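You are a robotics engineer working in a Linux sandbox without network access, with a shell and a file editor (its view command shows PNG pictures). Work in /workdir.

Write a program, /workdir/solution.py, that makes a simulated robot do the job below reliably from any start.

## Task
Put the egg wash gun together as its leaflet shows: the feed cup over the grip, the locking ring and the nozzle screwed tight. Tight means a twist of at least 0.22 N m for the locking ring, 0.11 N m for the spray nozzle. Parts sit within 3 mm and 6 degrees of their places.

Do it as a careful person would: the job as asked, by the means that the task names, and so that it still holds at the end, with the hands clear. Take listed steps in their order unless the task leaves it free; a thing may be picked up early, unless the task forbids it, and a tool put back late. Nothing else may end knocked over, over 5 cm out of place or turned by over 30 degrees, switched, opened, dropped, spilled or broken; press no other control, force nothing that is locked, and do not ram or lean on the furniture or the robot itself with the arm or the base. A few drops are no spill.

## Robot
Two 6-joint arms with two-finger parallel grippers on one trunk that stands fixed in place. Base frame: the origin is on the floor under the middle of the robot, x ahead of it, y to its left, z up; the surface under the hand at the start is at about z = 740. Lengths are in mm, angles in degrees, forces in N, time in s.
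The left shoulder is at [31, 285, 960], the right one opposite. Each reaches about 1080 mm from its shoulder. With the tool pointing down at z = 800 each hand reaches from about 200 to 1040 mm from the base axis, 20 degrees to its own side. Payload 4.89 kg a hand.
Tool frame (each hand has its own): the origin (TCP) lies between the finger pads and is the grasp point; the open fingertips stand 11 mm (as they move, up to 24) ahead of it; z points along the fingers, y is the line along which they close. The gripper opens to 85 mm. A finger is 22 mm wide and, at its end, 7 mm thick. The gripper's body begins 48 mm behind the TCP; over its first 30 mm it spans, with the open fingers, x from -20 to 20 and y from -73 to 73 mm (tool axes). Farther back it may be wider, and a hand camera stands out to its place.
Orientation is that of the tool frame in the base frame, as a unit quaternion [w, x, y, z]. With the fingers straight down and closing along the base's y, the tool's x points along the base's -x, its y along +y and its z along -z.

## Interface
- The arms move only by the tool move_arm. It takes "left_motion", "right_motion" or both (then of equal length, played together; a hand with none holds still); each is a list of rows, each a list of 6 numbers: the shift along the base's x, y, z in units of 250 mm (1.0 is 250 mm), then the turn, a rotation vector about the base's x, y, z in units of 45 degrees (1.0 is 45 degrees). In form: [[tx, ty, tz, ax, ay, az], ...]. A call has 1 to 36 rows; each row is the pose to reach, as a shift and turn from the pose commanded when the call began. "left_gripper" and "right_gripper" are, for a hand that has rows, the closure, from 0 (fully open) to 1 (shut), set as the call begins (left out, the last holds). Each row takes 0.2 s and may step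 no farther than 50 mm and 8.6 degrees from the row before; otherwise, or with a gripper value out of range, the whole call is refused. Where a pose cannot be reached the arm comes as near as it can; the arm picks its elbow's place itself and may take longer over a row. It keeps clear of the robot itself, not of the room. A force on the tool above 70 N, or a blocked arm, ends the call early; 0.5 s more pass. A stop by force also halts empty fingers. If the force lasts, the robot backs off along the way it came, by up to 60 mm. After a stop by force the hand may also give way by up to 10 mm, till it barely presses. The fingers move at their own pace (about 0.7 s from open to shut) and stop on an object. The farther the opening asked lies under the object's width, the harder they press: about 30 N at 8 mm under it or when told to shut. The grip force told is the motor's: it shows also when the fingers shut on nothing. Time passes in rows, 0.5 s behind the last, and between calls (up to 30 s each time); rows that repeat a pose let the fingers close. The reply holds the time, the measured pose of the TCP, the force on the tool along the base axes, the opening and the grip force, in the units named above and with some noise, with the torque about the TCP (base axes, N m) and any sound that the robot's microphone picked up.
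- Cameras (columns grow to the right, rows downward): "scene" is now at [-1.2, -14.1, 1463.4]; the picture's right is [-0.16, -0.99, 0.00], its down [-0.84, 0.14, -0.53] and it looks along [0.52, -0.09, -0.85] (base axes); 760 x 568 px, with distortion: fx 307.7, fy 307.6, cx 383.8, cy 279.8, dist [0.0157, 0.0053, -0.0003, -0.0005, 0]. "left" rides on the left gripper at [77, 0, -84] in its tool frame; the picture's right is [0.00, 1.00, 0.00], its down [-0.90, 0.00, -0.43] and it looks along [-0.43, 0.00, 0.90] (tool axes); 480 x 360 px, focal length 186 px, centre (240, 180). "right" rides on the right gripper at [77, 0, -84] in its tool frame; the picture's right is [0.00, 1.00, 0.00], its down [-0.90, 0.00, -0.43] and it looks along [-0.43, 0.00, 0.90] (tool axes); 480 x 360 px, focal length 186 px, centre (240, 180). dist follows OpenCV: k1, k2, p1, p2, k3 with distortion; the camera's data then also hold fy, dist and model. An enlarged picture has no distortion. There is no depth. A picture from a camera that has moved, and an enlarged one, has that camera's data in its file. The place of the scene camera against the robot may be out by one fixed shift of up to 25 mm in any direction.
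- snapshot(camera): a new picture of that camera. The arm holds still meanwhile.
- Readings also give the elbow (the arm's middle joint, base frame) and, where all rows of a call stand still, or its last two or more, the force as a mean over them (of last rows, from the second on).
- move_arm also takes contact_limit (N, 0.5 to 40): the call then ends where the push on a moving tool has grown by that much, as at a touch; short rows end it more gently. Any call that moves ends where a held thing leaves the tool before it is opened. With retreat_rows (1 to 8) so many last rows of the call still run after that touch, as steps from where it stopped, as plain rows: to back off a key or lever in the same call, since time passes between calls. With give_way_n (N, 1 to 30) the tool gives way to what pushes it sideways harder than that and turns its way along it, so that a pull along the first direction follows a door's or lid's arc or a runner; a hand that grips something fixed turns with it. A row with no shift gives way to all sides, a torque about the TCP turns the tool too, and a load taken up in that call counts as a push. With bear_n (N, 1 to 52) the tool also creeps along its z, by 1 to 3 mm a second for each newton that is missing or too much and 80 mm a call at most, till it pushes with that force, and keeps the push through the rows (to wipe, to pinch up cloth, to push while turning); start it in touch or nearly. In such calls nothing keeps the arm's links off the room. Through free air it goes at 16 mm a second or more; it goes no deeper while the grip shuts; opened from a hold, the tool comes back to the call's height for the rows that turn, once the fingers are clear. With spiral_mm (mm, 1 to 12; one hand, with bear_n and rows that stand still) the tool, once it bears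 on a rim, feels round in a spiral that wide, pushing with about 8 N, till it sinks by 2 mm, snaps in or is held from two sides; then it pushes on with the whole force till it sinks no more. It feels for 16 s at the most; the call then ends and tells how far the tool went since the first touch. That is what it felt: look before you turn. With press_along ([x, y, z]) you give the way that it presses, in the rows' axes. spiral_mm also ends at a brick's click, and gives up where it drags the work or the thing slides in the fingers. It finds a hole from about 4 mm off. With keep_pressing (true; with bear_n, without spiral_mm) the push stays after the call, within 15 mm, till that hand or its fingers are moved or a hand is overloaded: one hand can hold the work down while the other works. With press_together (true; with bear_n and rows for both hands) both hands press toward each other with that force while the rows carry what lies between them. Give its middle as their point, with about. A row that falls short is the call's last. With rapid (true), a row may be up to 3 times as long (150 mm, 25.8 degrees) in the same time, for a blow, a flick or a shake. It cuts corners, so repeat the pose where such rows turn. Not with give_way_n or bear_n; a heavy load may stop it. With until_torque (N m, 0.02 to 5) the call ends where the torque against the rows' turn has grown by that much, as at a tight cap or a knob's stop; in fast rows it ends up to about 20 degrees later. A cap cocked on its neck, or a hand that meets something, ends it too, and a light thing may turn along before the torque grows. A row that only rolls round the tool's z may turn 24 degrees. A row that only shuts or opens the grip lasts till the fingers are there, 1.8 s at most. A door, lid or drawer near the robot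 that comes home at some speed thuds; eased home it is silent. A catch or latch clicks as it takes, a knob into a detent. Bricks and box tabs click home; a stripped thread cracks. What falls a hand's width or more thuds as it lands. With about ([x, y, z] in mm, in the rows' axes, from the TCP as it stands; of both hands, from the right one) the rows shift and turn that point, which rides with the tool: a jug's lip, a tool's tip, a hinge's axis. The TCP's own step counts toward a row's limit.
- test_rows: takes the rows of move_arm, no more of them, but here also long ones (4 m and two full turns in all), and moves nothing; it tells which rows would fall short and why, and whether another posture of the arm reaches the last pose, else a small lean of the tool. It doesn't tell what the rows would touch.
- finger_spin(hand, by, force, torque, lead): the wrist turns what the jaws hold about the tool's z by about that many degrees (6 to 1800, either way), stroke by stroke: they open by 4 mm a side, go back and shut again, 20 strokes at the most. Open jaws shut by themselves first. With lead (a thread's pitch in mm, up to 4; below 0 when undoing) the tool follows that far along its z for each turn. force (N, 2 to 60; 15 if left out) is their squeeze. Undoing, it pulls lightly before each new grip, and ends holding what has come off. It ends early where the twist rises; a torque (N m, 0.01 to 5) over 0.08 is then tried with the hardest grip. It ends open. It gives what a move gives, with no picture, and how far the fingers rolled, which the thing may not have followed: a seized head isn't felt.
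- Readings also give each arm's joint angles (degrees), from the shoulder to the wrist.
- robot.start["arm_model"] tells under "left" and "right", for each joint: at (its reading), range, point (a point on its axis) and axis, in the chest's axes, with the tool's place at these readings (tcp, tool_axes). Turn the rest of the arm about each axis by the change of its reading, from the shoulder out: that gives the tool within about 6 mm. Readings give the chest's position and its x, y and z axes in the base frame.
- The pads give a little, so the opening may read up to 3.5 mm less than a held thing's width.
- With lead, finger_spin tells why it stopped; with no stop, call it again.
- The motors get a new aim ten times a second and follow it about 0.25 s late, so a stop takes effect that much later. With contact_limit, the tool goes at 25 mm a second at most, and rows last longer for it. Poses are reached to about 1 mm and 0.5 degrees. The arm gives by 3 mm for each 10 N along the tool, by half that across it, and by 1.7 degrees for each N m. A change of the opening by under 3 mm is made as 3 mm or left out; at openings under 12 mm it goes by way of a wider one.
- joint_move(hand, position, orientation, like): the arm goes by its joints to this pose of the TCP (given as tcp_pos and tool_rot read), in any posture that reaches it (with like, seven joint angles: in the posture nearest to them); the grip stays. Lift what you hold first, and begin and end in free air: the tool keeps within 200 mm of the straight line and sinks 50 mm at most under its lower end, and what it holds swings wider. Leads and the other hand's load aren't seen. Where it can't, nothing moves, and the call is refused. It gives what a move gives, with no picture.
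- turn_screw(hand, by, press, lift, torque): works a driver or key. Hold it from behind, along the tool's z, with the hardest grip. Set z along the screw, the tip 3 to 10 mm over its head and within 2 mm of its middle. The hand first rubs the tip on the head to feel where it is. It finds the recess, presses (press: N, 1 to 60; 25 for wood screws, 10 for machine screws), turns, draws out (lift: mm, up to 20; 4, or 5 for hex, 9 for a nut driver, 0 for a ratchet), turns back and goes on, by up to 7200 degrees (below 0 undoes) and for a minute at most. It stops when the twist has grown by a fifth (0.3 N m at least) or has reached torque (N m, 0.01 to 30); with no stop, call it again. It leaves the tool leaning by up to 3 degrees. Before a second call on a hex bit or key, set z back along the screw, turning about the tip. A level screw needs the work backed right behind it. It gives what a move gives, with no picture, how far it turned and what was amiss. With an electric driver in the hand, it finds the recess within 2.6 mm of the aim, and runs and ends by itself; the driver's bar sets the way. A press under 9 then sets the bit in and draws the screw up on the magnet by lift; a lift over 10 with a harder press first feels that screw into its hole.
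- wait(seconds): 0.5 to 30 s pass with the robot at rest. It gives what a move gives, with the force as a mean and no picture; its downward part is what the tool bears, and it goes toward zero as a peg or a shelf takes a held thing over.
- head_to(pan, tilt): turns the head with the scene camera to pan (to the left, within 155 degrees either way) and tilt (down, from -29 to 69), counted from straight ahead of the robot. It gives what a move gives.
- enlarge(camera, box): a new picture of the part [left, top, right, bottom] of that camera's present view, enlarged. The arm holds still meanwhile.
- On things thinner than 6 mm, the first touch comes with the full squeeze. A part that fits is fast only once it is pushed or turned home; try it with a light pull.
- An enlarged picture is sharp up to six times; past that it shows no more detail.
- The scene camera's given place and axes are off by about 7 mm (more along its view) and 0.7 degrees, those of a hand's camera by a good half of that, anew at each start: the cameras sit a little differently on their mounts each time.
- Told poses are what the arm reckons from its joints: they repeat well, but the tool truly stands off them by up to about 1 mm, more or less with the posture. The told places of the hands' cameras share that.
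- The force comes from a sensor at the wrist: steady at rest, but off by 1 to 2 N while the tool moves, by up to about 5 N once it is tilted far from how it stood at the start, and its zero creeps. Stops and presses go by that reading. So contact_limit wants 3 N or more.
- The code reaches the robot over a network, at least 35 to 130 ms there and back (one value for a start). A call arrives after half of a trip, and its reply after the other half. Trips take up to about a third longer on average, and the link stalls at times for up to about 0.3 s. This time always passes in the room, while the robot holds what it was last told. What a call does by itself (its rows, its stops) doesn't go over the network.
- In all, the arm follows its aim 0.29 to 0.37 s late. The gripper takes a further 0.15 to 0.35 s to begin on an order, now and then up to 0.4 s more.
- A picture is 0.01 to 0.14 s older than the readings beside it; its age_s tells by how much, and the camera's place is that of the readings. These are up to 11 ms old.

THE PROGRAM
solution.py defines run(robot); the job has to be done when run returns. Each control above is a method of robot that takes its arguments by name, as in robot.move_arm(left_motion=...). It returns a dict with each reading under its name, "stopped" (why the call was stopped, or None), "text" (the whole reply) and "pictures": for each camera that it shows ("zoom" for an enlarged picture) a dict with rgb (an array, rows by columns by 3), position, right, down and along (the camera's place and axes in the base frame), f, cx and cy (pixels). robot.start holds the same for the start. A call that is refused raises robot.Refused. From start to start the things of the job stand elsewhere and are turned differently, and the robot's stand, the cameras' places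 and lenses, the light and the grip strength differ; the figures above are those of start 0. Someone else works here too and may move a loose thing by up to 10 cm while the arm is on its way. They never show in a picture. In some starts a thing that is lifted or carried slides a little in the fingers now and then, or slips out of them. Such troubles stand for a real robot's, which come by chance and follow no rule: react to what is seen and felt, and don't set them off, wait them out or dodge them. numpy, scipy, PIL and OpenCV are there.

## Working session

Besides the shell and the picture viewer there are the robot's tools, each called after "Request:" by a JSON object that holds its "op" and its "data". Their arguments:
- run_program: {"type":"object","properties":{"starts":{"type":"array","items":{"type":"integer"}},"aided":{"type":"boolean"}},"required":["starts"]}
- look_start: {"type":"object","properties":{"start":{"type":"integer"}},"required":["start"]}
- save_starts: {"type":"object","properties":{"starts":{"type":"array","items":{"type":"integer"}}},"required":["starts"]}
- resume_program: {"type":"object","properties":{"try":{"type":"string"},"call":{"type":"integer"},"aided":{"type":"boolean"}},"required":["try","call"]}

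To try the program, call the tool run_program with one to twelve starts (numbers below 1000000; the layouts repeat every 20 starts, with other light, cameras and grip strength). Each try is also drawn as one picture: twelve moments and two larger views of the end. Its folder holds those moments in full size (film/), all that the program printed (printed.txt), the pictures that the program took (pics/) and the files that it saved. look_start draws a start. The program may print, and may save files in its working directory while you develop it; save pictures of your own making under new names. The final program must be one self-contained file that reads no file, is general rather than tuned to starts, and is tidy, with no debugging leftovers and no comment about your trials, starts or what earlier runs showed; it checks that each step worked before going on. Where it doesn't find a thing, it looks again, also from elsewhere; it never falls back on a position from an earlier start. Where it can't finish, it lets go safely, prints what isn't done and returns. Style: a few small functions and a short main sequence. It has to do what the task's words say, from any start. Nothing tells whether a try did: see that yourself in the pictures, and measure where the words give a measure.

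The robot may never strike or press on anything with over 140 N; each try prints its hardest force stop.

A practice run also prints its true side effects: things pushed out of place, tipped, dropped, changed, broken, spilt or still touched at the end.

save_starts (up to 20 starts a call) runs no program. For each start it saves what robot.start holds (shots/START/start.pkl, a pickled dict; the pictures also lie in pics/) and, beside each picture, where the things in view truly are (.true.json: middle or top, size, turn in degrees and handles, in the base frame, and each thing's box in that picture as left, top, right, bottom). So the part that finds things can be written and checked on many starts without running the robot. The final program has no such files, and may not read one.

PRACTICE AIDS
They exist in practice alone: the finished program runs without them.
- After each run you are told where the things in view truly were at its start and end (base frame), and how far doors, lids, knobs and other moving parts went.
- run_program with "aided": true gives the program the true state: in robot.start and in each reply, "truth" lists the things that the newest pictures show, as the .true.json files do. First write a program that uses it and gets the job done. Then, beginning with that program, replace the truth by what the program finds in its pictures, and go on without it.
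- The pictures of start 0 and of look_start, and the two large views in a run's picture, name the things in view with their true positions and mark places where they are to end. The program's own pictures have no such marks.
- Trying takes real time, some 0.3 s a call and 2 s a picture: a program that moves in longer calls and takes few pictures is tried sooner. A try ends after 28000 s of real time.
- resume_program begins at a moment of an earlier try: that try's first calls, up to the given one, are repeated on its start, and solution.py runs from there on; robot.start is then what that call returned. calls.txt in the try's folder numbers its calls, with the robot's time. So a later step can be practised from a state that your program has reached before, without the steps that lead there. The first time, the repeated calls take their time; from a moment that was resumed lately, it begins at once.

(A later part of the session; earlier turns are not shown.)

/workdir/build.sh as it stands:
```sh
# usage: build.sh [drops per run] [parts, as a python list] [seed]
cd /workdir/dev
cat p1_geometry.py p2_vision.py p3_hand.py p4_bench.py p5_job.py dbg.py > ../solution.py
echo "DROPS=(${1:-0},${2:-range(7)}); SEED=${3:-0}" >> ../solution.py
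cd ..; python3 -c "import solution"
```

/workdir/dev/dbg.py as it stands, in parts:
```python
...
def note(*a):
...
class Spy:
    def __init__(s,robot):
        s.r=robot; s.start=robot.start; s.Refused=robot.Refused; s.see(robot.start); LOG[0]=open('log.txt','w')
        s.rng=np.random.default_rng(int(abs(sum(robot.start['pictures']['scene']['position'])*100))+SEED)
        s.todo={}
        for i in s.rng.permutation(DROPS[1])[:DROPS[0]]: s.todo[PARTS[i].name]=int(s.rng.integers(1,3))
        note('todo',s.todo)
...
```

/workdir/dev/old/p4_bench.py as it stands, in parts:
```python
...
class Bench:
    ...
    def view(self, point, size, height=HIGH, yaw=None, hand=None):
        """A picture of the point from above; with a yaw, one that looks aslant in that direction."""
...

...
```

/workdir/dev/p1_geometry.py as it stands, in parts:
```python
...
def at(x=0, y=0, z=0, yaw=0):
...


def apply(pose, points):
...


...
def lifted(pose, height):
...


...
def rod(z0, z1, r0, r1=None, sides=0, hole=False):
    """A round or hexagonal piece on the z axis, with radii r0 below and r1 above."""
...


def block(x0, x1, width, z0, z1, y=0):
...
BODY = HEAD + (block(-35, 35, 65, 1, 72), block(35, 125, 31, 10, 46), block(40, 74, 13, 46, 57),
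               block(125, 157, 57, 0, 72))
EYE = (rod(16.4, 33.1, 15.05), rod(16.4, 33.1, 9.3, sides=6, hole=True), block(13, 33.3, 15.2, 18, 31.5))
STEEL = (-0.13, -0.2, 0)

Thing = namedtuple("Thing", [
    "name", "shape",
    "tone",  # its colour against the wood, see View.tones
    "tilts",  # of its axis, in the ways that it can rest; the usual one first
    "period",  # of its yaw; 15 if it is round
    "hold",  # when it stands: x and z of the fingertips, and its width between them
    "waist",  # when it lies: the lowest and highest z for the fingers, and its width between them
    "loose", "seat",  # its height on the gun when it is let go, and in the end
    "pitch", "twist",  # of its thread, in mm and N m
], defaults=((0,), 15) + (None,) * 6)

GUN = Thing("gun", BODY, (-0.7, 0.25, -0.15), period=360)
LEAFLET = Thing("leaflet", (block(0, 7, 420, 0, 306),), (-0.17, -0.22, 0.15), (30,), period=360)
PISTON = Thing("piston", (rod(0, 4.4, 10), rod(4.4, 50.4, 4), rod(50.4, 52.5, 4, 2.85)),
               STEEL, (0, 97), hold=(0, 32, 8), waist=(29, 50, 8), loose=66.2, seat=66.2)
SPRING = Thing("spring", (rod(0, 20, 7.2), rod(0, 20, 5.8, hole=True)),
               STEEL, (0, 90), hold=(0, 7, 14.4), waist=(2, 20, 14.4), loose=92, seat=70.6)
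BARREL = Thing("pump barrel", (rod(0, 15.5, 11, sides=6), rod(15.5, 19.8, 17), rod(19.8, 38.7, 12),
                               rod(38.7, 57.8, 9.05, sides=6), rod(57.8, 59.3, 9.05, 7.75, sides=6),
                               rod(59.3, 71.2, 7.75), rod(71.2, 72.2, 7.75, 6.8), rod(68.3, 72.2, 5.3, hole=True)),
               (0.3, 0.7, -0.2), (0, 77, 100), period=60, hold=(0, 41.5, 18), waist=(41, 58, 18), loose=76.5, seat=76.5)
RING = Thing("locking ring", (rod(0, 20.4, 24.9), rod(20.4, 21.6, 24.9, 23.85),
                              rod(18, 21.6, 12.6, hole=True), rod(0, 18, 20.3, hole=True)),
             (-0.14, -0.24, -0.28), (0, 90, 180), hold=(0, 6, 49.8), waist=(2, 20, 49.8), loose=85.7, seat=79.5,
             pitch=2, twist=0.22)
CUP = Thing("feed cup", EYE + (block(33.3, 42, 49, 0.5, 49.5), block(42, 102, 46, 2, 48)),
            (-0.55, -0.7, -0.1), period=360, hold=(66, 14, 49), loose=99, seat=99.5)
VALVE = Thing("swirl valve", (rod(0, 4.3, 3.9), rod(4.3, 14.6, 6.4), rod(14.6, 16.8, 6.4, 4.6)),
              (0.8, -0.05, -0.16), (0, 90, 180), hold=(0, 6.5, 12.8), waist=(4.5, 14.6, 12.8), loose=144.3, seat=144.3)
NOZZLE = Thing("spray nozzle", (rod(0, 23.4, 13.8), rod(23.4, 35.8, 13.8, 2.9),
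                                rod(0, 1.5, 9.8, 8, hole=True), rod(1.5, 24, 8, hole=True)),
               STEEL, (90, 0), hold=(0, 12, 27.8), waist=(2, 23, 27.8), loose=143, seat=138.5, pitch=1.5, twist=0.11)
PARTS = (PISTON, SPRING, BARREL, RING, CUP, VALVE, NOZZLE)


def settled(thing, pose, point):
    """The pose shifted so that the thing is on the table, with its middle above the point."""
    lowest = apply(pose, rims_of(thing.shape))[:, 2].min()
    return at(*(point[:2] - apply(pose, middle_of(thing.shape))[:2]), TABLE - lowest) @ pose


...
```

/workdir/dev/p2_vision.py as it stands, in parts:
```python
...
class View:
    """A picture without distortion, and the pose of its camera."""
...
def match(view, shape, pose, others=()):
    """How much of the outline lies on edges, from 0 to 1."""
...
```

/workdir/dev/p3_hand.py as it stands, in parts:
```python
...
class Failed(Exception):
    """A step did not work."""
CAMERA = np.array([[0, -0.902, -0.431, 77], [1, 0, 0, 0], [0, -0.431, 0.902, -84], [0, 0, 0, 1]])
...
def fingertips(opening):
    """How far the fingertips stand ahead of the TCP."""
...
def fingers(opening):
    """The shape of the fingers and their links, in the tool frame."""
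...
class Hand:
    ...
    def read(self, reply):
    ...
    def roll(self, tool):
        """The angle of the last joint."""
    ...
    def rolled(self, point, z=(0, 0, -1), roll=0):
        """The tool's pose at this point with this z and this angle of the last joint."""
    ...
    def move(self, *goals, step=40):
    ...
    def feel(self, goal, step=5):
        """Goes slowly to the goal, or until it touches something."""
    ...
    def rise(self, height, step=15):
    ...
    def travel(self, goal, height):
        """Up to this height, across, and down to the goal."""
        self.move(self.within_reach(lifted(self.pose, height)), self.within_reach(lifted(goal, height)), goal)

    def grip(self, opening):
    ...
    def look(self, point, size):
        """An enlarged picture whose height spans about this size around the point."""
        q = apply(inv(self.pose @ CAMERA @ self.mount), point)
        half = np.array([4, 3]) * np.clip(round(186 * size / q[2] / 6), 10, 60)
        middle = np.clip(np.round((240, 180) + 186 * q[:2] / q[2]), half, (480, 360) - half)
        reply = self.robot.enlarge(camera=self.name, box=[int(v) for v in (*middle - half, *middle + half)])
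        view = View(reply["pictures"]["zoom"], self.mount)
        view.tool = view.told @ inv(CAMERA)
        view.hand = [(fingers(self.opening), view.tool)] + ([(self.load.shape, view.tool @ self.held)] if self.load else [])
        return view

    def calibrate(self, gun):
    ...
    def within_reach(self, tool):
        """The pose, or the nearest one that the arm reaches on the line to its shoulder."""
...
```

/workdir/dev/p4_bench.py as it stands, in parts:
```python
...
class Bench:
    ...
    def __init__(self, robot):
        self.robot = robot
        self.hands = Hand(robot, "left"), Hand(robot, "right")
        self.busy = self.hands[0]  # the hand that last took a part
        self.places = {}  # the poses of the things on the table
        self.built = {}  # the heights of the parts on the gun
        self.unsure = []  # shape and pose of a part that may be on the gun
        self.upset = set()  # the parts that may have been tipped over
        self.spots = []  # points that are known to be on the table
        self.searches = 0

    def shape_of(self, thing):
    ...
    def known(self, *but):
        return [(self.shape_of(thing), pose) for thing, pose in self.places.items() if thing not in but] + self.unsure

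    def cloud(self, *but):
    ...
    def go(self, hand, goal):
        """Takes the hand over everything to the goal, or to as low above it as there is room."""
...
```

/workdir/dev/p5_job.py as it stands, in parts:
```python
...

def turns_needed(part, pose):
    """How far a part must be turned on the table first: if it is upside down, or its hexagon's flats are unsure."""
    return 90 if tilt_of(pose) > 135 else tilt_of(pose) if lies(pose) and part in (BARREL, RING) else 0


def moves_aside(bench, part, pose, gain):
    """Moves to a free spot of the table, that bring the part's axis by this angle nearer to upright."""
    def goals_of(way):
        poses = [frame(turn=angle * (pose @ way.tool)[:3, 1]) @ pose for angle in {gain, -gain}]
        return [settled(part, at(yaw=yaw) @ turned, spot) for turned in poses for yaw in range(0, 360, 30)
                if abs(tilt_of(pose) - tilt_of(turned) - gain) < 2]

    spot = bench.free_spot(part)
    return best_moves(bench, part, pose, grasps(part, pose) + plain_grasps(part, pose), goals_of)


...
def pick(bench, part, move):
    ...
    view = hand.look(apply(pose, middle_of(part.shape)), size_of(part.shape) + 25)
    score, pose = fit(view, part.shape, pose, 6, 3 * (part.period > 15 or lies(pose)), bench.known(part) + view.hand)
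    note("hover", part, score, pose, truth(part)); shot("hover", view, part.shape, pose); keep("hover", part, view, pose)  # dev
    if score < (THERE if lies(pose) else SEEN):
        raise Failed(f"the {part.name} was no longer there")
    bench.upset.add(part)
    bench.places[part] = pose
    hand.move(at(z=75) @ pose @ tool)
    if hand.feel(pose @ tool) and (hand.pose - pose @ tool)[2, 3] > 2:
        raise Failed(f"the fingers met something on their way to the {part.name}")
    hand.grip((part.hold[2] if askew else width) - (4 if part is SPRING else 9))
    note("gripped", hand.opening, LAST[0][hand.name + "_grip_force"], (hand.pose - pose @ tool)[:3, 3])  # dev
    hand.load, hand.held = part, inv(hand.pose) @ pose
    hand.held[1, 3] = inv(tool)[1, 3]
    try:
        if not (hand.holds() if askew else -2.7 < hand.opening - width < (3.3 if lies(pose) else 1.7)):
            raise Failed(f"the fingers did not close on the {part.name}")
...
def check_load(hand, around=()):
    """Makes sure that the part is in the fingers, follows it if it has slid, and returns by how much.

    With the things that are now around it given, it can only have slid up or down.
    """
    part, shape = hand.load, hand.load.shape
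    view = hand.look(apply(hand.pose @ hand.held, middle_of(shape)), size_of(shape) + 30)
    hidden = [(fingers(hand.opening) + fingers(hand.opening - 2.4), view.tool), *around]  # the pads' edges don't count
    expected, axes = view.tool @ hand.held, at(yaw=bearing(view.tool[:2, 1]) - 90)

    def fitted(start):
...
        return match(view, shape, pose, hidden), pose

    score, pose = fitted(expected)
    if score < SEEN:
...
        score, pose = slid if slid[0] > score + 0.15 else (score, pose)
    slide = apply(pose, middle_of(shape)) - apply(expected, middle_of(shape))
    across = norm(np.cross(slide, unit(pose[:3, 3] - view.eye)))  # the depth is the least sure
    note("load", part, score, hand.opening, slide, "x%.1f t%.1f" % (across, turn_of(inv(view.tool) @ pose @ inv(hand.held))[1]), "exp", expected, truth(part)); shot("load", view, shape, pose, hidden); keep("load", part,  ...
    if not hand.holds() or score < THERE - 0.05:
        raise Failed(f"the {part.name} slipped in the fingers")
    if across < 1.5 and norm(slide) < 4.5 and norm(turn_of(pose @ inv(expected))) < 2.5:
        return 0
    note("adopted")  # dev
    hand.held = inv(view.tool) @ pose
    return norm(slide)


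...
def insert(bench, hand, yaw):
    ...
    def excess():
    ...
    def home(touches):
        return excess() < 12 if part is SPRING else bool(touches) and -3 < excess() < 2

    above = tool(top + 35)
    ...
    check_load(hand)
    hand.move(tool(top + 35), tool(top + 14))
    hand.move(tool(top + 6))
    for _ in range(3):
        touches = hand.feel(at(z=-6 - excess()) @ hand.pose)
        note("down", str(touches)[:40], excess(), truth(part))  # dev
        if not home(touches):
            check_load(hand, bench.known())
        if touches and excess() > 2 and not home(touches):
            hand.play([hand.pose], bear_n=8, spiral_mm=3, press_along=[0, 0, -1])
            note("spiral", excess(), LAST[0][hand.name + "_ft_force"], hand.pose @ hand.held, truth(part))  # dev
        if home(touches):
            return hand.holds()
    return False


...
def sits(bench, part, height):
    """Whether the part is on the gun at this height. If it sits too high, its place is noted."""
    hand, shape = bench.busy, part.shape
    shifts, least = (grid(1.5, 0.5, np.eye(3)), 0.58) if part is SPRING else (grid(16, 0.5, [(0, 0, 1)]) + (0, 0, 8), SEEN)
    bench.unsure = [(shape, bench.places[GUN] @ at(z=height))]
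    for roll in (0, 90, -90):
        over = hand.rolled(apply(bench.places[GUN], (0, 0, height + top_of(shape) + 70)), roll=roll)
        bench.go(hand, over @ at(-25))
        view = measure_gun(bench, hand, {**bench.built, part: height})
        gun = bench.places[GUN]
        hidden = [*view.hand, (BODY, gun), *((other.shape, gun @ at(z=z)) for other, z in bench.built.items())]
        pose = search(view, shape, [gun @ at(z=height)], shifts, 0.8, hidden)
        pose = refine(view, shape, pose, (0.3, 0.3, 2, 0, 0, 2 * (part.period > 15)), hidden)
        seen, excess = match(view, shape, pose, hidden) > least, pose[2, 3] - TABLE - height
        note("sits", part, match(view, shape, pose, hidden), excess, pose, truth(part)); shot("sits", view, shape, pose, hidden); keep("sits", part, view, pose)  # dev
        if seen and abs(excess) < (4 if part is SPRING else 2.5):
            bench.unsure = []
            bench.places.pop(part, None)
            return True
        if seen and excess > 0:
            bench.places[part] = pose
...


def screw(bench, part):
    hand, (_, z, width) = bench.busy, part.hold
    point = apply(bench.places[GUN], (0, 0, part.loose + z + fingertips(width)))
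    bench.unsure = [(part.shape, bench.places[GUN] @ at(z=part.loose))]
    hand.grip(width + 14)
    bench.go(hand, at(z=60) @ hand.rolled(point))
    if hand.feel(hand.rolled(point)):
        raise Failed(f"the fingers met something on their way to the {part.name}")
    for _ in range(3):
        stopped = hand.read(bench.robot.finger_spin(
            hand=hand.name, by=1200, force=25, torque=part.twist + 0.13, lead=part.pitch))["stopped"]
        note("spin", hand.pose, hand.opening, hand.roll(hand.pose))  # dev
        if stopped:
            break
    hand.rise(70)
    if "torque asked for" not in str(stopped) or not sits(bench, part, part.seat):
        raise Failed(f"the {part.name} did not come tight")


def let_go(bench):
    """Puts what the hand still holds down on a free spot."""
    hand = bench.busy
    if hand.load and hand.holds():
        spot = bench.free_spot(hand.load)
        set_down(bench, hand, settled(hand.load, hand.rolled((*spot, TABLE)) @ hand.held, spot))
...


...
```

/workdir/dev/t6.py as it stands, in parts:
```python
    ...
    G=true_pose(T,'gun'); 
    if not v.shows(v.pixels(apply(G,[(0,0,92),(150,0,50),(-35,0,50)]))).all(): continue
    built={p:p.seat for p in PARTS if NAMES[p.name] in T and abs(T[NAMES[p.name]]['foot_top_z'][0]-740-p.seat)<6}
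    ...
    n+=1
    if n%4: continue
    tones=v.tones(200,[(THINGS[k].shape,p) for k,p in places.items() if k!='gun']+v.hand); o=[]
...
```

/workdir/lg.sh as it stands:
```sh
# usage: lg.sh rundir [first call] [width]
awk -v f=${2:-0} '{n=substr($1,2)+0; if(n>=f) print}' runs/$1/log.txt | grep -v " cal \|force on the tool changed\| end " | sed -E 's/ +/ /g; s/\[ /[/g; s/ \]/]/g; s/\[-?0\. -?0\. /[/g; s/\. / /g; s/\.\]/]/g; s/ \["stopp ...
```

```bash
cd /workdir/dev; sed -i 's/if n%4: continue/pass/; s/if not v.shows(v.pixels(apply(G,\[(0,0,92),(150,0,50),(-35,0,50)\]))).all(): continue/if not v.shows(v.pixels(apply(G,[(60,0,50)]))).all() or (n:=n+1)%3 and "k45" not in f: continue/' t6.py; sed -i 's/^    n+=1$//' t6.py; timeout 550 python3 t6.py | head -60
```

```text
037_start24/k259_ 4 | 0.41/10/-1 | 0.42/8/-1
038_start101/k409 3 | 0.60/7/1 | 0.61/5/1
038_start102/k346 5 | 0.42/3/-1 | 0.50/2/-1
038_start102/k540 6 | 0.39/9/-1 | 0.36/26/-1
038_start107/k346 5 | 0.42/16/7 | 0.44/7/1
038_start107/k445 5 | 0.47/1/1 | 0.55/1/1
039_start100/k346 3 | 0.54/3/-7 | 0.51/4/-7
039_start100/k391 3 | 0.52/11/-7 | 0.47/15/-13
039_start100/k453 4 | 0.36/3/-4 | 0.36/4/-4
039_start100/k476 4 | 0.41/3/8 | 0.41/3/8
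039_start100/k599 4 | 0.41/7/100 | 0.41/6/100
039_start100/k754 4 | 0.39/37/118 | 0.40/6/100
039_start100/k841 4 | 0.42/9/-110 | 0.42/8/-110
039_start107/k343 5 | 0.39/2/-5 | 0.47/2/-5
039_start108/k226 3 | 0.58/1/1 | 0.53/3/1
039_start108/k382 6 | 0.28/8/-18 | 0.37/8/-12
039_start110/k222 3 | 0.54/2/2 | 0.51/2/2
039_start111/k227 4 | 0.43/8/86 | 0.40/8/86
039_start111/k345 6 | 0.46/131/38 | 0.55/15/-142
039_start112/k296 3 | 0.45/117/34 | 0.48/13/-164
```

```bash
cd /workdir/dev; python3 - <<'E'
def sub(f,a,b):
    s=open(f).read(); assert s.count(a)==1,(f,a,s.count(a)); open(f,'w').write(s.replace(a,b))
f='p3_hand.py'
sub(f,'''        view = View(reply["pictures"]["zoom"], self.mount)
        view.tool = view.told @ inv(CAMERA)
        view.hand = [(fingers(self.opening), view.tool)] + ([(self.load.shape, view.tool @ self.held)] if self.load else [])
        return view
''','''        view = View(self.read(reply)["pictures"]["zoom"], self.mount)
        view.hand = [(fingers(self.opening), self.pose)]
        if self.load:
            view.hand.append((self.load.shape, self.pose @ self.held))
        return view
''')
sub(f,'''        self.move(self.within_reach(lifted(self.pose, height)), self.within_reach(lifted(goal, height)), goal)
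''','''        corners = [self.within_reach(lifted(end, height)) for end in (self.pose, goal)]
        self.move(*corners, goal, step=20 if self.load else 40)
''')
f='p4_bench.py'
sub(f,"        self.unsure = []  # shape and pose of a part that may be on the gun\n","        self.unsure = {}  # the height of a part that may be on the gun\n")
sub(f,'''        return [(self.shape_of(thing), pose) for thing, pose in self.places.items() if thing not in but] + self.unsure
''','''        """Shape and pose of all that is on the table, but for these things."""
        places = {thing: pose for thing, pose in self.places.items() if thing not in but}
        return [(self.shape_of(thing), pose) for thing, pose in places.items()] + [
            (part.shape, places[GUN] @ at(z=height)) for part, height in self.unsure.items() if GUN in places]
''')
f='p5_job.py'
s=open(f).read()
s=s.replace('bench.unsure = []','bench.unsure = {}').replace('view.tool','hand.pose')
open(f,'w').write(s)
sub(f,"    bench.unsure = [(shape, bench.places[GUN] @ at(z=height))]","    bench.unsure = {part: height}")
s=open(f).read()
i,j=s.index('def screw'),s.index('def let_go')
s=s[:i]+'''def screw(bench, part):
    """Runs the part down its thread until it is tight."""
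    def spin(angle, torque):
        reply = bench.robot.finger_spin(hand=hand.name, by=angle, force=25, torque=torque, lead=part.pitch)
        note("spin", hand.pose, hand.opening, hand.roll(hand.pose))  # dev
        return hand.read(reply)["stopped"]

    hand, (_, z, width) = bench.busy, part.hold
    tool = hand.rolled(apply(bench.places[GUN], (0, 0, part.loose + z + fingertips(width))))
    bench.unsure = {part: part.loose}
    hand.grip(width + 14)
    bench.go(hand, at(z=60) @ tool)
    if hand.feel(tool):
        raise Failed(f"the fingers met something on their way to the {part.name}")
    stopped = spin(900, part.twist) or spin(450, part.twist)
    tight = "torque asked for" in str(stopped)
    if tight:
        spin(12, part.twist + 0.13)  # a margin, over a short way only, since the gun may turn along
    hand.rise(70)
    if not (tight and sits(bench, part, part.seat)):
        raise Failed(f"the {part.name} did not come tight")


'''+s[j:]
open(f,'w').write(s)
E
grep -n "unsure" p4_bench.py p5_job.py; cd ..; sh build.sh 2 "[0,1,2,4,5,6]" 2; grep -n "def check_load" -A34 dev/p5_job.py | grep -v "# dev" | cut -c1-140 | head -40
```

```text
p4_bench.py:48:        self.unsure = {}  # the height of a part that may be on the gun
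p4_bench.py:67:            (part.shape, places[GUN] @ at(z=height)) for part, height in self.unsure.items() if GUN in places]
p5_job.py:76:    """How far a part must be turned on the table first: if it is upside down, or its hexagon's flats are unsure."""
p5_job.py:92:    """Moves to the gun. A part that is upside down, or whose flats are unsure, is first turned on the table."""
p5_job.py:250:    bench.unsure = {part: height}
p5_job.py:262:            bench.unsure = {}
p5_job.py:279:    bench.unsure = {part: part.loose}
p5_job.py:323:        bench.unsure = {}
148:def check_load(hand, around=()):
149-    """Makes sure that the part is in the fingers, follows it if it has slid, and returns by how much.
150-
151-    With the things that are now around it given, it can only have slid up or down.
152-    """
153-    part, shape = hand.load, hand.load.shape
154-    view = hand.look(apply(hand.pose @ hand.held, middle_of(shape)), size_of(shape) + 30)
155-    hidden = [(fingers(hand.opening) + fingers(hand.opening - 2.4), hand.pose), *around]  # the pads' edges don't count
156-    expected, axes = hand.pose @ hand.held, at(yaw=bearing(hand.pose[:2, 1]) - 90)
157-
158-    def fitted(start):
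159-        pose = refine(view, shape, start, (0, 0, 2, 0, 0, 0) if around else (2, 1, 2, 0, 3, 0), hidden, axes)
160-        return match(view, shape, pose, hidden), pose
161-
162-    score, pose = fitted(expected)
163-    if score < SEEN:
164-        slid = fitted(search(view, shape, [expected], grid(14, 1, axes[:3, (2,) if around else (0, 2)].T), 1, hidden))
165-        score, pose = slid if slid[0] > score + 0.15 else (score, pose)
166-    slide = apply(pose, middle_of(shape)) - apply(expected, middle_of(shape))
167-    across = norm(np.cross(slide, unit(pose[:3, 3] - view.eye)))  # the depth is the least sure
169-    if not hand.holds() or score < THERE - 0.05:
170-        raise Failed(f"the {part.name} slipped in the fingers")
171-    if across < 1.5 and norm(slide) < 4.5 and norm(turn_of(pose @ inv(expected))) < 2.5:
172-        return 0
174-    hand.held = inv(hand.pose) @ pose
175-    return norm(slide)
176-
177-
178-def release(hand):
179-    hand.grip(hand.opening + 15)
180-    hand.load = None
181-    hand.rise(70)
182-
```

```bash
cd /workdir/dev; python3 - <<'E'
f='p5_job.py'
s=open(f).read()
i,j=s.index('def turns_needed'),s.index('def moves_aside')
s=s[:i]+s[j:]
s=s.replace("    stopped = spin(900, part.twist) or spin(450, part.twist)\n","    stopped = spin(900, part.twist) or spin(900, part.twist) or spin(360, part.twist)\n")
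open(f,'w').write(s)
E
cd ..; sh build.sh 2 "[0,1,2,4,5,6]" 2
```

```text
(no output)
```

Request:
{"op": "run_program", "data": {"starts": [100,113,114,115,116,117], "aided": true}}

```text
start 100: the program crashed; ended at 19 s after 7 calls; force stops 0; side effects: none; picture: runs/043_start100/film.png
truly, at the start (base frame, mm): spray gun body middle [525.0, -2.0, 786.0], turned -35.0 degrees; gun piston middle [365.0, 196.0, 766.0], turned -56.0 degrees; piston spring middle [545.0, -281.0, 750.0], turned -166.0 degrees; pump barrel middle [380.0, -41.0, 776.0], turned -70.0 degrees; feed cup middle [302.0, -53.0, 765.0], turned 84.0 degrees; swirl valve middle [409.0, 223.0, 748.0], turned 9.0 degrees; locking ring middle [484.0, -166.0, 751.0], turned -179.0 degrees; spray nozzle middle [392.0, 114.0, 754.0], turned -101.0 degrees; leaflet middle [801.0, -113.0, 873.0], turned -82.0 degrees; cube tin middle [615.0, -610.0, 767.0], turned -90.0 degrees; cube tin middle [715.0, -610.0, 767.0], turned -90.0 degrees
truly, at the end (base frame, mm): spray gun body middle [525.0, -2.0, 786.0], turned -35.0 degrees; gun piston middle [365.0, 196.0, 766.0], turned -56.0 degrees; piston spring middle [545.0, -281.0, 750.0], turned -166.0 degrees; pump barrel middle [380.0, -41.0, 776.0], turned -70.0 degrees; feed cup middle [302.0, -53.0, 765.0], turned 84.0 degrees; swirl valve middle [409.0, 223.0, 748.0], turned 9.0 degrees; locking ring middle [484.0, -166.0, 751.0], turned -179.0 degrees; spray nozzle middle [392.0, 114.0, 754.0], turned -101.0 degrees; leaflet middle [801.0, -113.0, 873.0], turned -82.0 degrees
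Traceback (most recent call last):
  File "solution.py", line 1175, in run
    bench.survey()
    ~~~~~~~~~~~~^^
  File "solution.py", line 758, in survey
    self.confirm(LEAFLET, leaflet, 60)
    ~~~~~~~~~~~~^^^^^^^^^^^^^^^^^^^^^^
  File "solution.py", line 810, in confirm
    view = self.close_view(thing, apply(pose, middle_of(shape)))
  File "solution.py", line 741, in close_view
    return hand.look(point, size)
           ~~~~~~~~~^^^^^^^^^^^^^
  File "solution.py", line 585, in look
    view = View(self.read(reply)["pictures"]["zoom"], self.mount)
                ~~~~~~~~~^^^^^^^
  File "solution.py", line 486, in read
    w, x, y, z = reply[self.name + "_tool_rot"]
                 ~~~~~^^^^^^^^^^^^^^^^^^^^^^^^^
KeyError: 'right_tool_rot'

start 113: the program crashed; ended at 17 s after 6 calls; force stops 0; side effects: none; picture: runs/043_start113/film.png
truly, at the start (base frame, mm): spray gun body middle [561.0, 34.0, 786.0], turned 112.0 degrees; gun piston middle [436.0, 43.0, 766.0], turned 47.0 degrees; piston spring middle [553.0, 307.0, 750.0], turned -131.0 degrees; pump barrel middle [371.0, 219.0, 776.0], turned 54.0 degrees; feed cup middle [419.0, -208.0, 765.0], turned 115.0 degrees; swirl valve middle [586.0, 180.0, 748.0], turned 42.0 degrees; locking ring middle [466.0, 232.0, 751.0], turned -39.0 degrees; spray nozzle middle [387.0, -36.0, 754.0], turned 2.0 degrees; leaflet middle [788.0, 103.0, 873.0], turned -93.0 degrees
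truly, at the end (base frame, mm): spray gun body middle [561.0, 34.0, 786.0], turned 112.0 degrees; gun piston middle [436.0, 43.0, 766.0], turned 47.0 degrees; piston spring middle [553.0, 307.0, 750.0], turned -131.0 degrees; pump barrel middle [371.0, 219.0, 776.0], turned 54.0 degrees; feed cup middle [419.0, -208.0, 765.0], turned 115.0 degrees; swirl valve middle [586.0, 180.0, 748.0], turned 42.0 degrees; locking ring middle [466.0, 232.0, 751.0], turned -39.0 degrees; spray nozzle middle [387.0, -36.0, 754.0], turned 2.0 degrees; leaflet middle [788.0, 103.0, 873.0], turned -93.0 degrees; frozen plain dough roll middle [595.0, -725.0, 764.0], turned -90.0 degrees; cube tin middle [615.0, -602.0, 767.0], turned -90.0 degrees
Traceback (most recent call last):
  File "solution.py", line 1175, in run
    bench.survey()
    ~~~~~~~~~~~~^^
  File "solution.py", line 758, in survey
    self.confirm(LEAFLET, leaflet, 60)
    ~~~~~~~~~~~~^^^^^^^^^^^^^^^^^^^^^^
  File "solution.py", line 810, in confirm
    view = self.close_view(thing, apply(pose, middle_of(shape)))
  File "solution.py", line 741, in close_view
    return hand.look(point, size)
           ~~~~~~~~~^^^^^^^^^^^^^
  File "solution.py", line 585, in look
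    view = View(self.read(reply)["pictures"]["zoom"], self.mount)
                ~~~~~~~~~^^^^^^^
  File "solution.py", line 486, in read
    w, x, y, z = reply[self.name + "_tool_rot"]
                 ~~~~~^^^^^^^^^^^^^^^^^^^^^^^^^
KeyError: 'left_tool_rot'

start 114: the program crashed; ended at 17 s after 6 calls; force stops 0; side effects: none; picture: runs/043_start114/film.png
truly, at the start (base frame, mm): spray gun body middle [396.0, 12.0, 786.0], turned 166.0 degrees; gun piston middle [391.0, 259.0, 766.0], turned -11.0 degrees; piston spring middle [663.0, 219.0, 750.0], turned -139.0 degrees; pump barrel middle [361.0, 165.0, 776.0], turned 123.0 degrees; feed cup middle [460.0, -154.0, 765.0], turned 46.0 degrees; swirl valve middle [339.0, -204.0, 748.0], turned -76.0 degrees; locking ring middle [551.0, 166.0, 751.0], turned -56.0 degrees; spray nozzle middle [547.0, 0.0, 754.0], turned -168.0 degrees; leaflet middle [744.0, -81.0, 873.0], turned -79.0 degrees
truly, at the end (base frame, mm): spray gun body middle [396.0, 12.0, 786.0], turned 166.0 degrees; gun piston middle [391.0, 259.0, 766.0], turned -11.0 degrees; piston spring middle [663.0, 219.0, 750.0], turned -139.0 degrees; pump barrel middle [361.0, 165.0, 776.0], turned 123.0 degrees; feed cup middle [460.0, -154.0, 765.0], turned 46.0 degrees; swirl valve middle [339.0, -204.0, 748.0], turned -76.0 degrees; locking ring middle [551.0, 166.0, 751.0], turned -56.0 degrees; spray nozzle middle [547.0, 0.0, 754.0], turned -168.0 degrees; leaflet middle [744.0, -81.0, 873.0], turned -79.0 degrees
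Traceback (most recent call last):
  File "solution.py", line 1175, in run
    bench.survey()
    ~~~~~~~~~~~~^^
  File "solution.py", line 758, in survey
    self.confirm(LEAFLET, leaflet, 60)
    ~~~~~~~~~~~~^^^^^^^^^^^^^^^^^^^^^^
  File "solution.py", line 810, in confirm
    view = self.close_view(thing, apply(pose, middle_of(shape)))
  File "solution.py", line 741, in close_view
    return hand.look(point, size)
           ~~~~~~~~~^^^^^^^^^^^^^
  File "solution.py", line 585, in look
    view = View(self.read(reply)["pictures"]["zoom"], self.mount)
                ~~~~~~~~~^^^^^^^
  File "solution.py", line 486, in read
    w, x, y, z = reply[self.name + "_tool_rot"]
                 ~~~~~^^^^^^^^^^^^^^^^^^^^^^^^^
KeyError: 'right_tool_rot'

start 115: the program crashed; ended at 18 s after 7 calls; force stops 0; side effects: none; picture: runs/043_start115/film.png
truly, at the start (base frame, mm): spray gun body middle [684.0, -5.0, 786.0], turned -82.0 degrees; gun piston middle [433.0, 35.0, 766.0], turned -49.0 degrees; piston spring middle [715.0, 132.0, 750.0], turned -167.0 degrees; pump barrel middle [601.0, 220.0, 776.0], turned 125.0 degrees; feed cup middle [558.0, -258.0, 765.0], turned -166.0 degrees; swirl valve middle [498.0, 12.0, 748.0], turned -28.0 degrees; locking ring middle [436.0, -24.0, 751.0], turned 97.0 degrees; spray nozzle middle [599.0, 70.0, 754.0], turned -161.0 degrees; cube tin middle [715.0, -560.0, 767.0], turned -90.0 degrees; cube tin middle [815.0, -560.0, 767.0], turned -90.0 degrees; leaflet middle [865.0, 29.0, 873.0], turned -88.0 degrees; cube tin middle [715.0, -652.0, 767.0], turned -90.0 degrees
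truly, at the end (base frame, mm): spray gun body middle [684.0, -5.0, 786.0], turned -82.0 degrees; gun piston middle [433.0, 35.0, 766.0], turned -49.0 degrees; piston spring middle [715.0, 132.0, 750.0], turned -167.0 degrees; pump barrel middle [601.0, 220.0, 776.0], turned 125.0 degrees; feed cup middle [558.0, -258.0, 765.0], turned -166.0 degrees; swirl valve middle [498.0, 12.0, 748.0], turned -28.0 degrees; locking ring middle [436.0, -24.0, 751.0], turned 97.0 degrees; spray nozzle middle [599.0, 70.0, 754.0], turned -161.0 degrees; leaflet middle [865.0, 29.0, 873.0], turned -88.0 degrees
Traceback (most recent call last):
  File "solution.py", line 1175, in run
    bench.survey()
    ~~~~~~~~~~~~^^
  File "solution.py", line 758, in survey
    self.confirm(LEAFLET, leaflet, 60)
    ~~~~~~~~~~~~^^^^^^^^^^^^^^^^^^^^^^
  File "solution.py", line 810, in confirm
    view = self.close_view(thing, apply(pose, middle_of(shape)))
  File "solution.py", line 741, in close_view
    return hand.look(point, size)
           ~~~~~~~~~^^^^^^^^^^^^^
  File "solution.py", line 585, in look
    view = View(self.read(reply)["pictures"]["zoom"], self.mount)
                ~~~~~~~~~^^^^^^^
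  File "solution.py", line 486, in read
    w, x, y, z = reply[self.name + "_tool_rot"]
                 ~~~~~^^^^^^^^^^^^^^^^^^^^^^^^^
KeyError: 'left_tool_rot'

start 116: the program crashed; ended at 20 s after 7 calls; force stops 0; side effects: none; picture: runs/043_start116/film.png
truly, at the start (base frame, mm): spray gun body middle [371.0, 93.0, 786.0], turned -179.0 degrees; gun piston middle [475.0, 3.0, 766.0], turned -98.0 degrees; piston spring middle [380.0, -132.0, 750.0], turned -167.0 degrees; pump barrel middle [561.0, 161.0, 776.0], turned 142.0 degrees; feed cup middle [362.0, -334.0, 765.0], turned 62.0 degrees; swirl valve middle [255.0, -56.0, 748.0], turned 105.0 degrees; locking ring middle [284.0, 193.0, 751.0], turned -136.0 degrees; spray nozzle middle [548.0, 25.0, 754.0], turned -65.0 degrees; leaflet middle [735.0, -31.0, 873.0], turned -82.0 degrees; cube tin middle [565.0, -560.0, 767.0], turned -90.0 degrees; cube tin middle [665.0, -560.0, 767.0], turned -90.0 degrees
truly, at the end (base frame, mm): spray gun body middle [371.0, 93.0, 786.0], turned -179.0 degrees; gun piston middle [475.0, 3.0, 766.0], turned -98.0 degrees; piston spring middle [380.0, -132.0, 750.0], turned -167.0 degrees; pump barrel middle [561.0, 161.0, 776.0], turned 142.0 degrees; feed cup middle [362.0, -334.0, 765.0], turned 62.0 degrees; swirl valve middle [255.0, -56.0, 748.0], turned 105.0 degrees; locking ring middle [284.0, 193.0, 751.0], turned -136.0 degrees; spray nozzle middle [548.0, 25.0, 754.0], turned -65.0 degrees; leaflet middle [735.0, -31.0, 873.0], turned -82.0 degrees
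Traceback (most recent call last):
  File "solution.py", line 1175, in run
    bench.survey()
    ~~~~~~~~~~~~^^
  File "solution.py", line 758, in survey
    self.confirm(LEAFLET, leaflet, 60)
    ~~~~~~~~~~~~^^^^^^^^^^^^^^^^^^^^^^
  File "solution.py", line 810, in confirm
    view = self.close_view(thing, apply(pose, middle_of(shape)))
  File "solution.py", line 741, in close_view
    return hand.look(point, size)
           ~~~~~~~~~^^^^^^^^^^^^^
  File "solution.py", line 585, in look
    view = View(self.read(reply)["pictures"]["zoom"], self.mount)
                ~~~~~~~~~^^^^^^^
  File "solution.py", line 486, in read
    w, x, y, z = reply[self.name + "_tool_rot"]
                 ~~~~~^^^^^^^^^^^^^^^^^^^^^^^^^
KeyError: 'right_tool_rot'

start 117: the program crashed; ended at 19 s after 7 calls; force stops 0; side effects: none; picture: runs/043_start117/film.png
truly, at the start (base frame, mm): spray gun body middle [629.0, 94.0, 786.0], turned -89.0 degrees; gun piston middle [420.0, 239.0, 766.0], turned 70.0 degrees; piston spring middle [558.0, 81.0, 750.0], turned -164.0 degrees; pump barrel middle [563.0, 333.0, 776.0], turned 40.0 degrees; feed cup middle [594.0, -98.0, 765.0], turned 54.0 degrees; swirl valve middle [433.0, 44.0, 748.0], turned -1.0 degrees; locking ring middle [716.0, 186.0, 751.0], turned 13.0 degrees; spray nozzle middle [781.0, 341.0, 754.0], turned 27.0 degrees; leaflet middle [888.0, 27.0, 873.0], turned -97.0 degrees
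truly, at the end (base frame, mm): spray gun body middle [629.0, 94.0, 786.0], turned -89.0 degrees; gun piston middle [420.0, 239.0, 766.0], turned 70.0 degrees; piston spring middle [558.0, 81.0, 750.0], turned -164.0 degrees; pump barrel middle [563.0, 333.0, 776.0], turned 40.0 degrees; feed cup middle [594.0, -98.0, 765.0], turned 54.0 degrees; swirl valve middle [433.0, 44.0, 748.0], turned -1.0 degrees; locking ring middle [716.0, 186.0, 751.0], turned 13.0 degrees; spray nozzle middle [781.0, 341.0, 754.0], turned 27.0 degrees; leaflet middle [888.0, 27.0, 873.0], turned -97.0 degrees
Traceback (most recent call last):
  File "solution.py", line 1175, in run
    bench.survey()
    ~~~~~~~~~~~~^^
  File "solution.py", line 758, in survey
    self.confirm(LEAFLET, leaflet, 60)
    ~~~~~~~~~~~~^^^^^^^^^^^^^^^^^^^^^^
  File "solution.py", line 810, in confirm
    view = self.close_view(thing, apply(pose, middle_of(shape)))
  File "solution.py", line 741, in close_view
    return hand.look(point, size)
           ~~~~~~~~~^^^^^^^^^^^^^
  File "solution.py", line 585, in look
    view = View(self.read(reply)["pictures"]["zoom"], self.mount)
                ~~~~~~~~~^^^^^^^
  File "solution.py", line 486, in read
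    w, x, y, z = reply[self.name + "_tool_rot"]
                 ~~~~~^^^^^^^^^^^^^^^^^^^^^^^^^
KeyError: 'left_tool_rot'
```

```bash
cd /workdir; sed -i 's/View(self.read(reply)\["pictures"\]/View(reply["pictures"]/' dev/p3_hand.py; sed -i 's/^        view.hand = \[(fingers(self.opening), self.pose)\]$/&\n        view.tool = self.pose  # dev/' dev/p3_hand.py; sh build.sh 2 "[0,1,2,4,5,6]" 2; grep -n -A12 "def look" dev/p3_hand.py | tail -7
```

```text
141-        view = View(reply["pictures"]["zoom"], self.mount)
142-        view.hand = [(fingers(self.opening), self.pose)]
143-        view.tool = self.pose  # dev
144-        if self.load:
145-            view.hand.append((self.load.shape, self.pose @ self.held))
146-        return view
147-
```

Request:
{"op": "run_program", "data": {"starts": [100], "aided": true}}

```text
start 100: the program ran to its end; ended at 1372 s after 427 calls; force stops 0; side effects: none; picture: runs/044_start100/film.png
truly, at the start (base frame, mm): spray gun body middle [525.0, -2.0, 786.0], turned -35.0 degrees; gun piston middle [365.0, 196.0, 766.0], turned -56.0 degrees; piston spring middle [545.0, -281.0, 750.0], turned -166.0 degrees; pump barrel middle [380.0, -41.0, 776.0], turned -70.0 degrees; feed cup middle [302.0, -53.0, 765.0], turned 84.0 degrees; swirl valve middle [409.0, 223.0, 748.0], turned 9.0 degrees; locking ring middle [484.0, -166.0, 751.0], turned -179.0 degrees; spray nozzle middle [392.0, 114.0, 754.0], turned -101.0 degrees; leaflet middle [801.0, -113.0, 873.0], turned -82.0 degrees; cube tin middle [615.0, -610.0, 767.0], turned -90.0 degrees; cube tin middle [715.0, -610.0, 767.0], turned -90.0 degrees
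truly, at the end (base frame, mm): spray gun body middle [512.0, -2.0, 786.0], turned -44.0 degrees; gun piston middle [469.0, 40.0, 832.0], turned -95.0 degrees; piston spring middle [469.0, 40.0, 821.0], turned -149.0 degrees; pump barrel middle [469.0, 40.0, 853.0], turned -45.0 degrees; feed cup middle [501.0, 8.0, 863.0], turned -45.0 degrees; swirl valve middle [469.0, 40.0, 893.0], turned -6.0 degrees; locking ring middle [469.0, 40.0, 830.0], turned 175.0 degrees; spray nozzle middle [469.0, 40.0, 896.0], turned 115.0 degrees; cube tin middle [615.0, -610.0, 767.0], turned -90.0 degrees; cube tin middle [615.0, -702.0, 767.0], turned -90.0 degrees
```

```bash
cd /workdir; sh lg.sh 044_start100 100 150 | grep "INJECT\|FAILED\|down\|spiral\|adopted\|finger_spin\|load\| gun " | awk '{k=$2} k=="gun"{if($NF==p && $(NF-1)==q) next; p=$NF; q=$(NF-1)} {print}' | sed 's/stopped in row [0-9]* ([a-z]* hand): the f[a-z]*//; s/exp .* T:/T:/' | cut -c1-110
```

```text
#122 load piston 0.71 8.1 [0.21 -0.18 0.74] x0.6 t-0.0 T:[364 195 752] [-56] t0
#122 INJECT piston row 4 of 7
#125 FAILED the held thing left the tool
#131 confirm gun 0.58 [474.4 32.1] [-35.3] T:[475.8 32.4] [-35] t0
#184 load piston 0.70 8.1 [-0.13 -0.13 0.64] x0.2 t-0.4 T:[364 194 752] [-63] t1
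#187 gun 0.58 [475.3 32.4] [-35.7] T:[475.8 32.4] [-35] t0
#189 load piston 0.75 8.1 [-0.5 -0.21 -1.3] x1.0 t-0.4 T:[476 33 864] [-99] t0
#192 down  2.8 T:[476 32 806] [-99] t0
#193 load piston 0.30 8.1 [0.64] x0.3 t-0.0 T:[476 32 806] [-99] t0
#194 spiral 2.4 [-9.2, -5.2, 10.9] [474.2 33.9 808.6] [-0.79 0.59 -36.4] T:[474 34 806] [-86] t5
#195 down  1.9 T:[473 33 806] [-86] t5
#199 gun 0.60 [470.5 33.5] [-33.5] T:[470.6 33.6] [-33] t0
#210 load spring 0.62 14.7 [0.83 -0.3 -0.79] x0.4 t-0.5 T:[545 -282 751] [-166] t0
#216 load spring 0.47 14.4 [0.13 -0.07 0.19] x0.2 t-0.3 T:[471 34 896] [-138] t0
#219 down None -6.2 T:[471 34 829] [-138] t0
#232 load pump barrel 0.55 18.0 [0.61 0.23 -0.04] x0.6 t-0.1 T:[380 -42 752] [-70] t0
#232 INJECT pump barrel row 3 of 7
#235 FAILED the held thing left the tool
#239 confirm gun 0.58 [469.1 33.2] [-33.3] T:[470.6 33.6] [-33] t0
#295 load pump barrel 0.56 18.0 [0.19 0.28 0.26] x0.4 t-0.1 T:[381 -42 752] [-70] t0
#300 load pump barrel 0.38 18.0 [0.49 0.77 -0.86] x0.4 t-0.3 T:[471 35 893] [-33] t1
#303 down  12.9 T:[471 34 829] [-33] t0
#304 load pump barrel 0.45 18.0 [0.08] x0.0 t0.0 T:[471 34 829] [-33] t0
#305 spiral 0.42 [4.4, 2.5, 6.1] [469.3 33.1 816.9] [0.84 -0.5 26.4] T:[470 34 817] [-34] t2
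#318 load locking ring 0.65 50.1 [0.11 0.09 -0.31] x0.1 t-0.1 T:[484 -166 752] [-179] t0
#324 load locking ring 0.62 49.5 [-0.16 0.63 0.1] x0.7 t-0.2 T:[471 35 923] [-159] t0
#327 down  -0.20 T:[471 35 826] [-159] t0
#337 finger_spin None ['fingers rolled: 900.0', 'strokes: 7']
#338 finger_spin the twist at the wrist rose to the torque asked for ['fingers rolled: 173.0', 'strokes: 4', '
#339 finger_spin the twist at the wrist rose to the torque asked for ['fingers rolled: 0.0', 'strokes: 2', 'st
#343 gun 0.48 [467.9 34.7] [-43.1] T:[469.3 35.1] [-46] t0
#352 load feed cup 0.63 48.9 [-1.2 -0.12 -0.49] x1.3 t0.4 T:[296.3 -97.4 752] [84] t0
#358 load feed cup 0.62 48.9 [-0.62 -0.65 -0.24] x0.9 t0.3 T:[468.3 34.6 924] [-45] t0
#361 down  0.79 T:[468.9 35.1 840] [-46] t0
#376 load swirl valve 0.70 12.9 [0.48 -0.79 -0.28] x0.8 t-0.2 T:[408 223 752] [9] t0
#381 load swirl valve 0.66 12.9 [0.21 -0.64 -0.03] x0.6 t-0.4 T:[469 34 924] [-7] t0
#384 down  2.6 T:[469 35 887] [-7] t0
#385 load swirl valve 0.51 12.9 [1.4] x0.8 t-0.0 T:[469 35 888] [-7] t0
#386 spiral 0.41 [3.6, -0.1, -1.1] [466.2 37.1 884.7] [-0.27 -1.1 -15.4] T:[466 37 885] [-6] t2
#390 gun 0.61 [467.9 38.6] [-43.1] T:[468.4 38.1] [-42] t0
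#402 load spray nozzle 0.58 27.9 [-0.81 0.44 0.33] x1.0 t1.1 T:[408.7 111.1 766] [-122.5 9.6 122.5] t90
#408 load spray nozzle 0.67 27.6 [-0.95 0.56 -0.96] x1.5 t1.9 T:[467 39 934] [115] t1
#411 down  1.3 T:[468 39 883] [116] t0
#420 finger_spin None ['fingers rolled: 900.0', 'strokes: 7']
#421 finger_spin the twist at the wrist rose to the torque asked for ['fingers rolled: 152.0', 'strokes: 4', '
#422 finger_spin the twist at the wrist rose to the torque asked for ['fingers rolled: 0.0', 'strokes: 2', 'st
#425 gun 0.53 [467.5 39.0] [-44.5] T:[468.8 39.6] [-44] t0
```

```bash
cd /workdir; cat > turns.py <<'E'
import glob,re,sys
for d in sorted(glob.glob('runs/'+sys.argv[1]+'*')):
    try: L=open(d+'/log.txt').read().split('\n')
    except: continue
    rel={}; g=0
    for l in L:
        m=re.match(r'#\d+ gun .*T:\[.*\] \[.* (-?[\d.]+)\] t',l)
        if m: g=float(m.group(1))
        m=re.match(r'#\d+ sits (locking ring|spray nozzle) .*T:\[.* ([\d.]+) *\] \[.* (-?[\d.]+)\] t',l)
        if m: rel.setdefault(m.group(1),[]).append((float(m.group(2)),float(m.group(3))-g))
    print(d[5:],*['%s %d'%(k[-4:],1080+(v[-2][1]-v[-1][1]+180)%360-180) for k,v in rel.items() if len(v)>1])
E
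python3 turns.py 03[5-9]; python3 turns.py 044
```

```text
035_start22 ring 1095 zzle 1080
035_start23
035_start24 ring 1092
035_start25 ring 1094 zzle 1080
035_start26
035_start61 ring 1093 zzle 1077
036_start23
036_start24
036_start26
037_start23 ring 1092 zzle 1080
037_start24 ring 1093 zzle 1077
037_start26 ring 1093 zzle 1079
038_start100
038_start101 ring 1098 zzle 1080
038_start102 ring 1096 zzle 1079
038_start107 ring 1093
038_start108
038_start109 ring 1093 zzle 1080
039_start100 ring 1100
039_start107 ring 1091 zzle 1081
039_start108 ring 1089 zzle 1077
039_start110 ring 1091 zzle 1080
039_start111 ring 1094 zzle 1081
039_start112 ring 1091 zzle 1080
044_start100 ring 1095 zzle 1079
```

```bash
cd /workdir/dev; python3 - <<'E'
def sub(f,a,b):
    s=open(f).read(); assert s.count(a)==1,(f,a,s.count(a)); open(f,'w').write(s.replace(a,b))
f='p5_job.py'
sub(f,'''        return excess() < 12 if part is SPRING else bool(touches) and -3 < excess() < 2
''','''        return (touches or part is SPRING) and -4 < excess() < part.leeway
''') if 0 else None
sub(f,'''        return excess() < 12 if part is SPRING else bool(touches) and -3 < excess() < 2
''','''        return excess() < part.leeway and (part is SPRING or bool(touches) and excess() > -4)
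''')
sub(f,"if touches and excess() > 2 and not home(touches):","if touches and excess() > part.leeway:")
sub(f,'''        note("spin", hand.pose, hand.opening, hand.roll(hand.pose))  # dev
''','''        note("spin", reply[hand.name + "_joint angles"][-1])  # dev
''')
f='p1_geometry.py'
s=open(f).read()
i,j=s.index('Thing = namedtuple'),s.index('PARTS = (')
s=s[:i]+'''Thing = namedtuple("Thing", [
    "name", "shape",
    "tone",  # its colour against the wood, see View.tones
    "tilts",  # of its axis, in the ways that it can rest; the usual one first
    "period",  # of its yaw; 15 if it is round
    "hold",  # when it stands: x and z of the fingertips, and its width between them
    "waist",  # when it lies: the lowest and highest z for the fingers, and its width between them
    "loose", "seat",  # its height on the gun when it is let go, and in the end
    "leeway",  # if it stops this much higher, it is caught on an edge
    "pitch", "twist",  # of its thread, in mm and N m
], defaults=((0,), 15) + (None,) * 7)

GUN = Thing("gun", BODY, (-0.7, 0.25, -0.15), period=360)
LEAFLET = Thing("leaflet", (block(0, 7, 420, 0, 306),), (-0.17, -0.22, 0.15), (30,), period=360)
PISTON = Thing(
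    "piston", (rod(0, 4.4, 10), rod(4.4, 50.4, 4), rod(50.4, 52.5, 4, 2.85)),
    STEEL, (0, 97), hold=(0, 32, 8), waist=(29, 50, 8), loose=66.2, seat=66.2, leeway=4)
SPRING = Thing(
    "spring", (rod(0, 20, 7.2), rod(0, 20, 5.8, hole=True)),
    STEEL, (0, 90), hold=(0, 7, 14.4), waist=(2, 20, 14.4), loose=92, seat=70.6, leeway=12)
BARREL = Thing(
    "pump barrel", (rod(0, 15.5, 11, sides=6), rod(15.5, 19.8, 17), rod(19.8, 38.7, 12),
                    rod(38.7, 57.8, 9.05, sides=6), rod(57.8, 59.3, 9.05, 7.75, sides=6),
                    rod(59.3, 71.2, 7.75), rod(71.2, 72.2, 7.75, 6.8), rod(68.3, 72.2, 5.3, hole=True)),
    (0.3, 0.7, -0.2), (0, 77, 100), 60, hold=(0, 41.5, 18), waist=(41, 58, 18), loose=76.5, seat=76.5, leeway=4)
RING = Thing(
    "locking ring", (rod(0, 20.4, 24.9), rod(20.4, 21.6, 24.9, 23.85),
                     rod(18, 21.6, 12.6, hole=True), rod(0, 18, 20.3, hole=True)),
    (-0.14, -0.24, -0.28), (0, 90, 180), hold=(0, 6, 49.8), waist=(2, 20, 49.8), loose=85.7, seat=79.5, leeway=3,
    pitch=2, twist=0.22)
CUP = Thing(
    "feed cup", EYE + (block(33.3, 42, 49, 0.5, 49.5), block(42, 102, 46, 2, 48)),
    (-0.55, -0.7, -0.1), (0,), 360, hold=(66, 14, 49), loose=99, seat=99.5, leeway=4)
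VALVE = Thing(
    "swirl valve", (rod(0, 4.3, 3.9), rod(4.3, 14.6, 6.4), rod(14.6, 16.8, 6.4, 4.6)),
    (0.8, -0.05, -0.16), (0, 90, 180), hold=(0, 6.5, 12.8), waist=(4.5, 14.6, 12.8), loose=144.3, seat=144.3, leeway=2)
NOZZLE = Thing(
    "spray nozzle", (rod(0, 23.4, 13.8), rod(23.4, 35.8, 13.8, 2.9),
                     rod(0, 1.5, 9.8, 8, hole=True), rod(1.5, 24, 8, hole=True)),
    STEEL, (90, 0), hold=(0, 12, 27.8), waist=(2, 23, 27.8), loose=143, seat=138.5, leeway=2, pitch=1.5, twist=0.11)
'''+s[j:]
open(f,'w').write(s)
# injected drops: later in the carry, so that more of them tumble
s=open('dbg.py').read()
s=s.replace("s.todo[PARTS[i].name]=int(s.rng.integers(1,3))","s.todo[PARTS[i].name]=int(s.rng.choice([1,2,2,2,3]))")
open('dbg.py','w').write(s)
E
cd ..; sh build.sh 2 "[0,1,2,3,4,5,6]" 3
```

```text
(no output)
```

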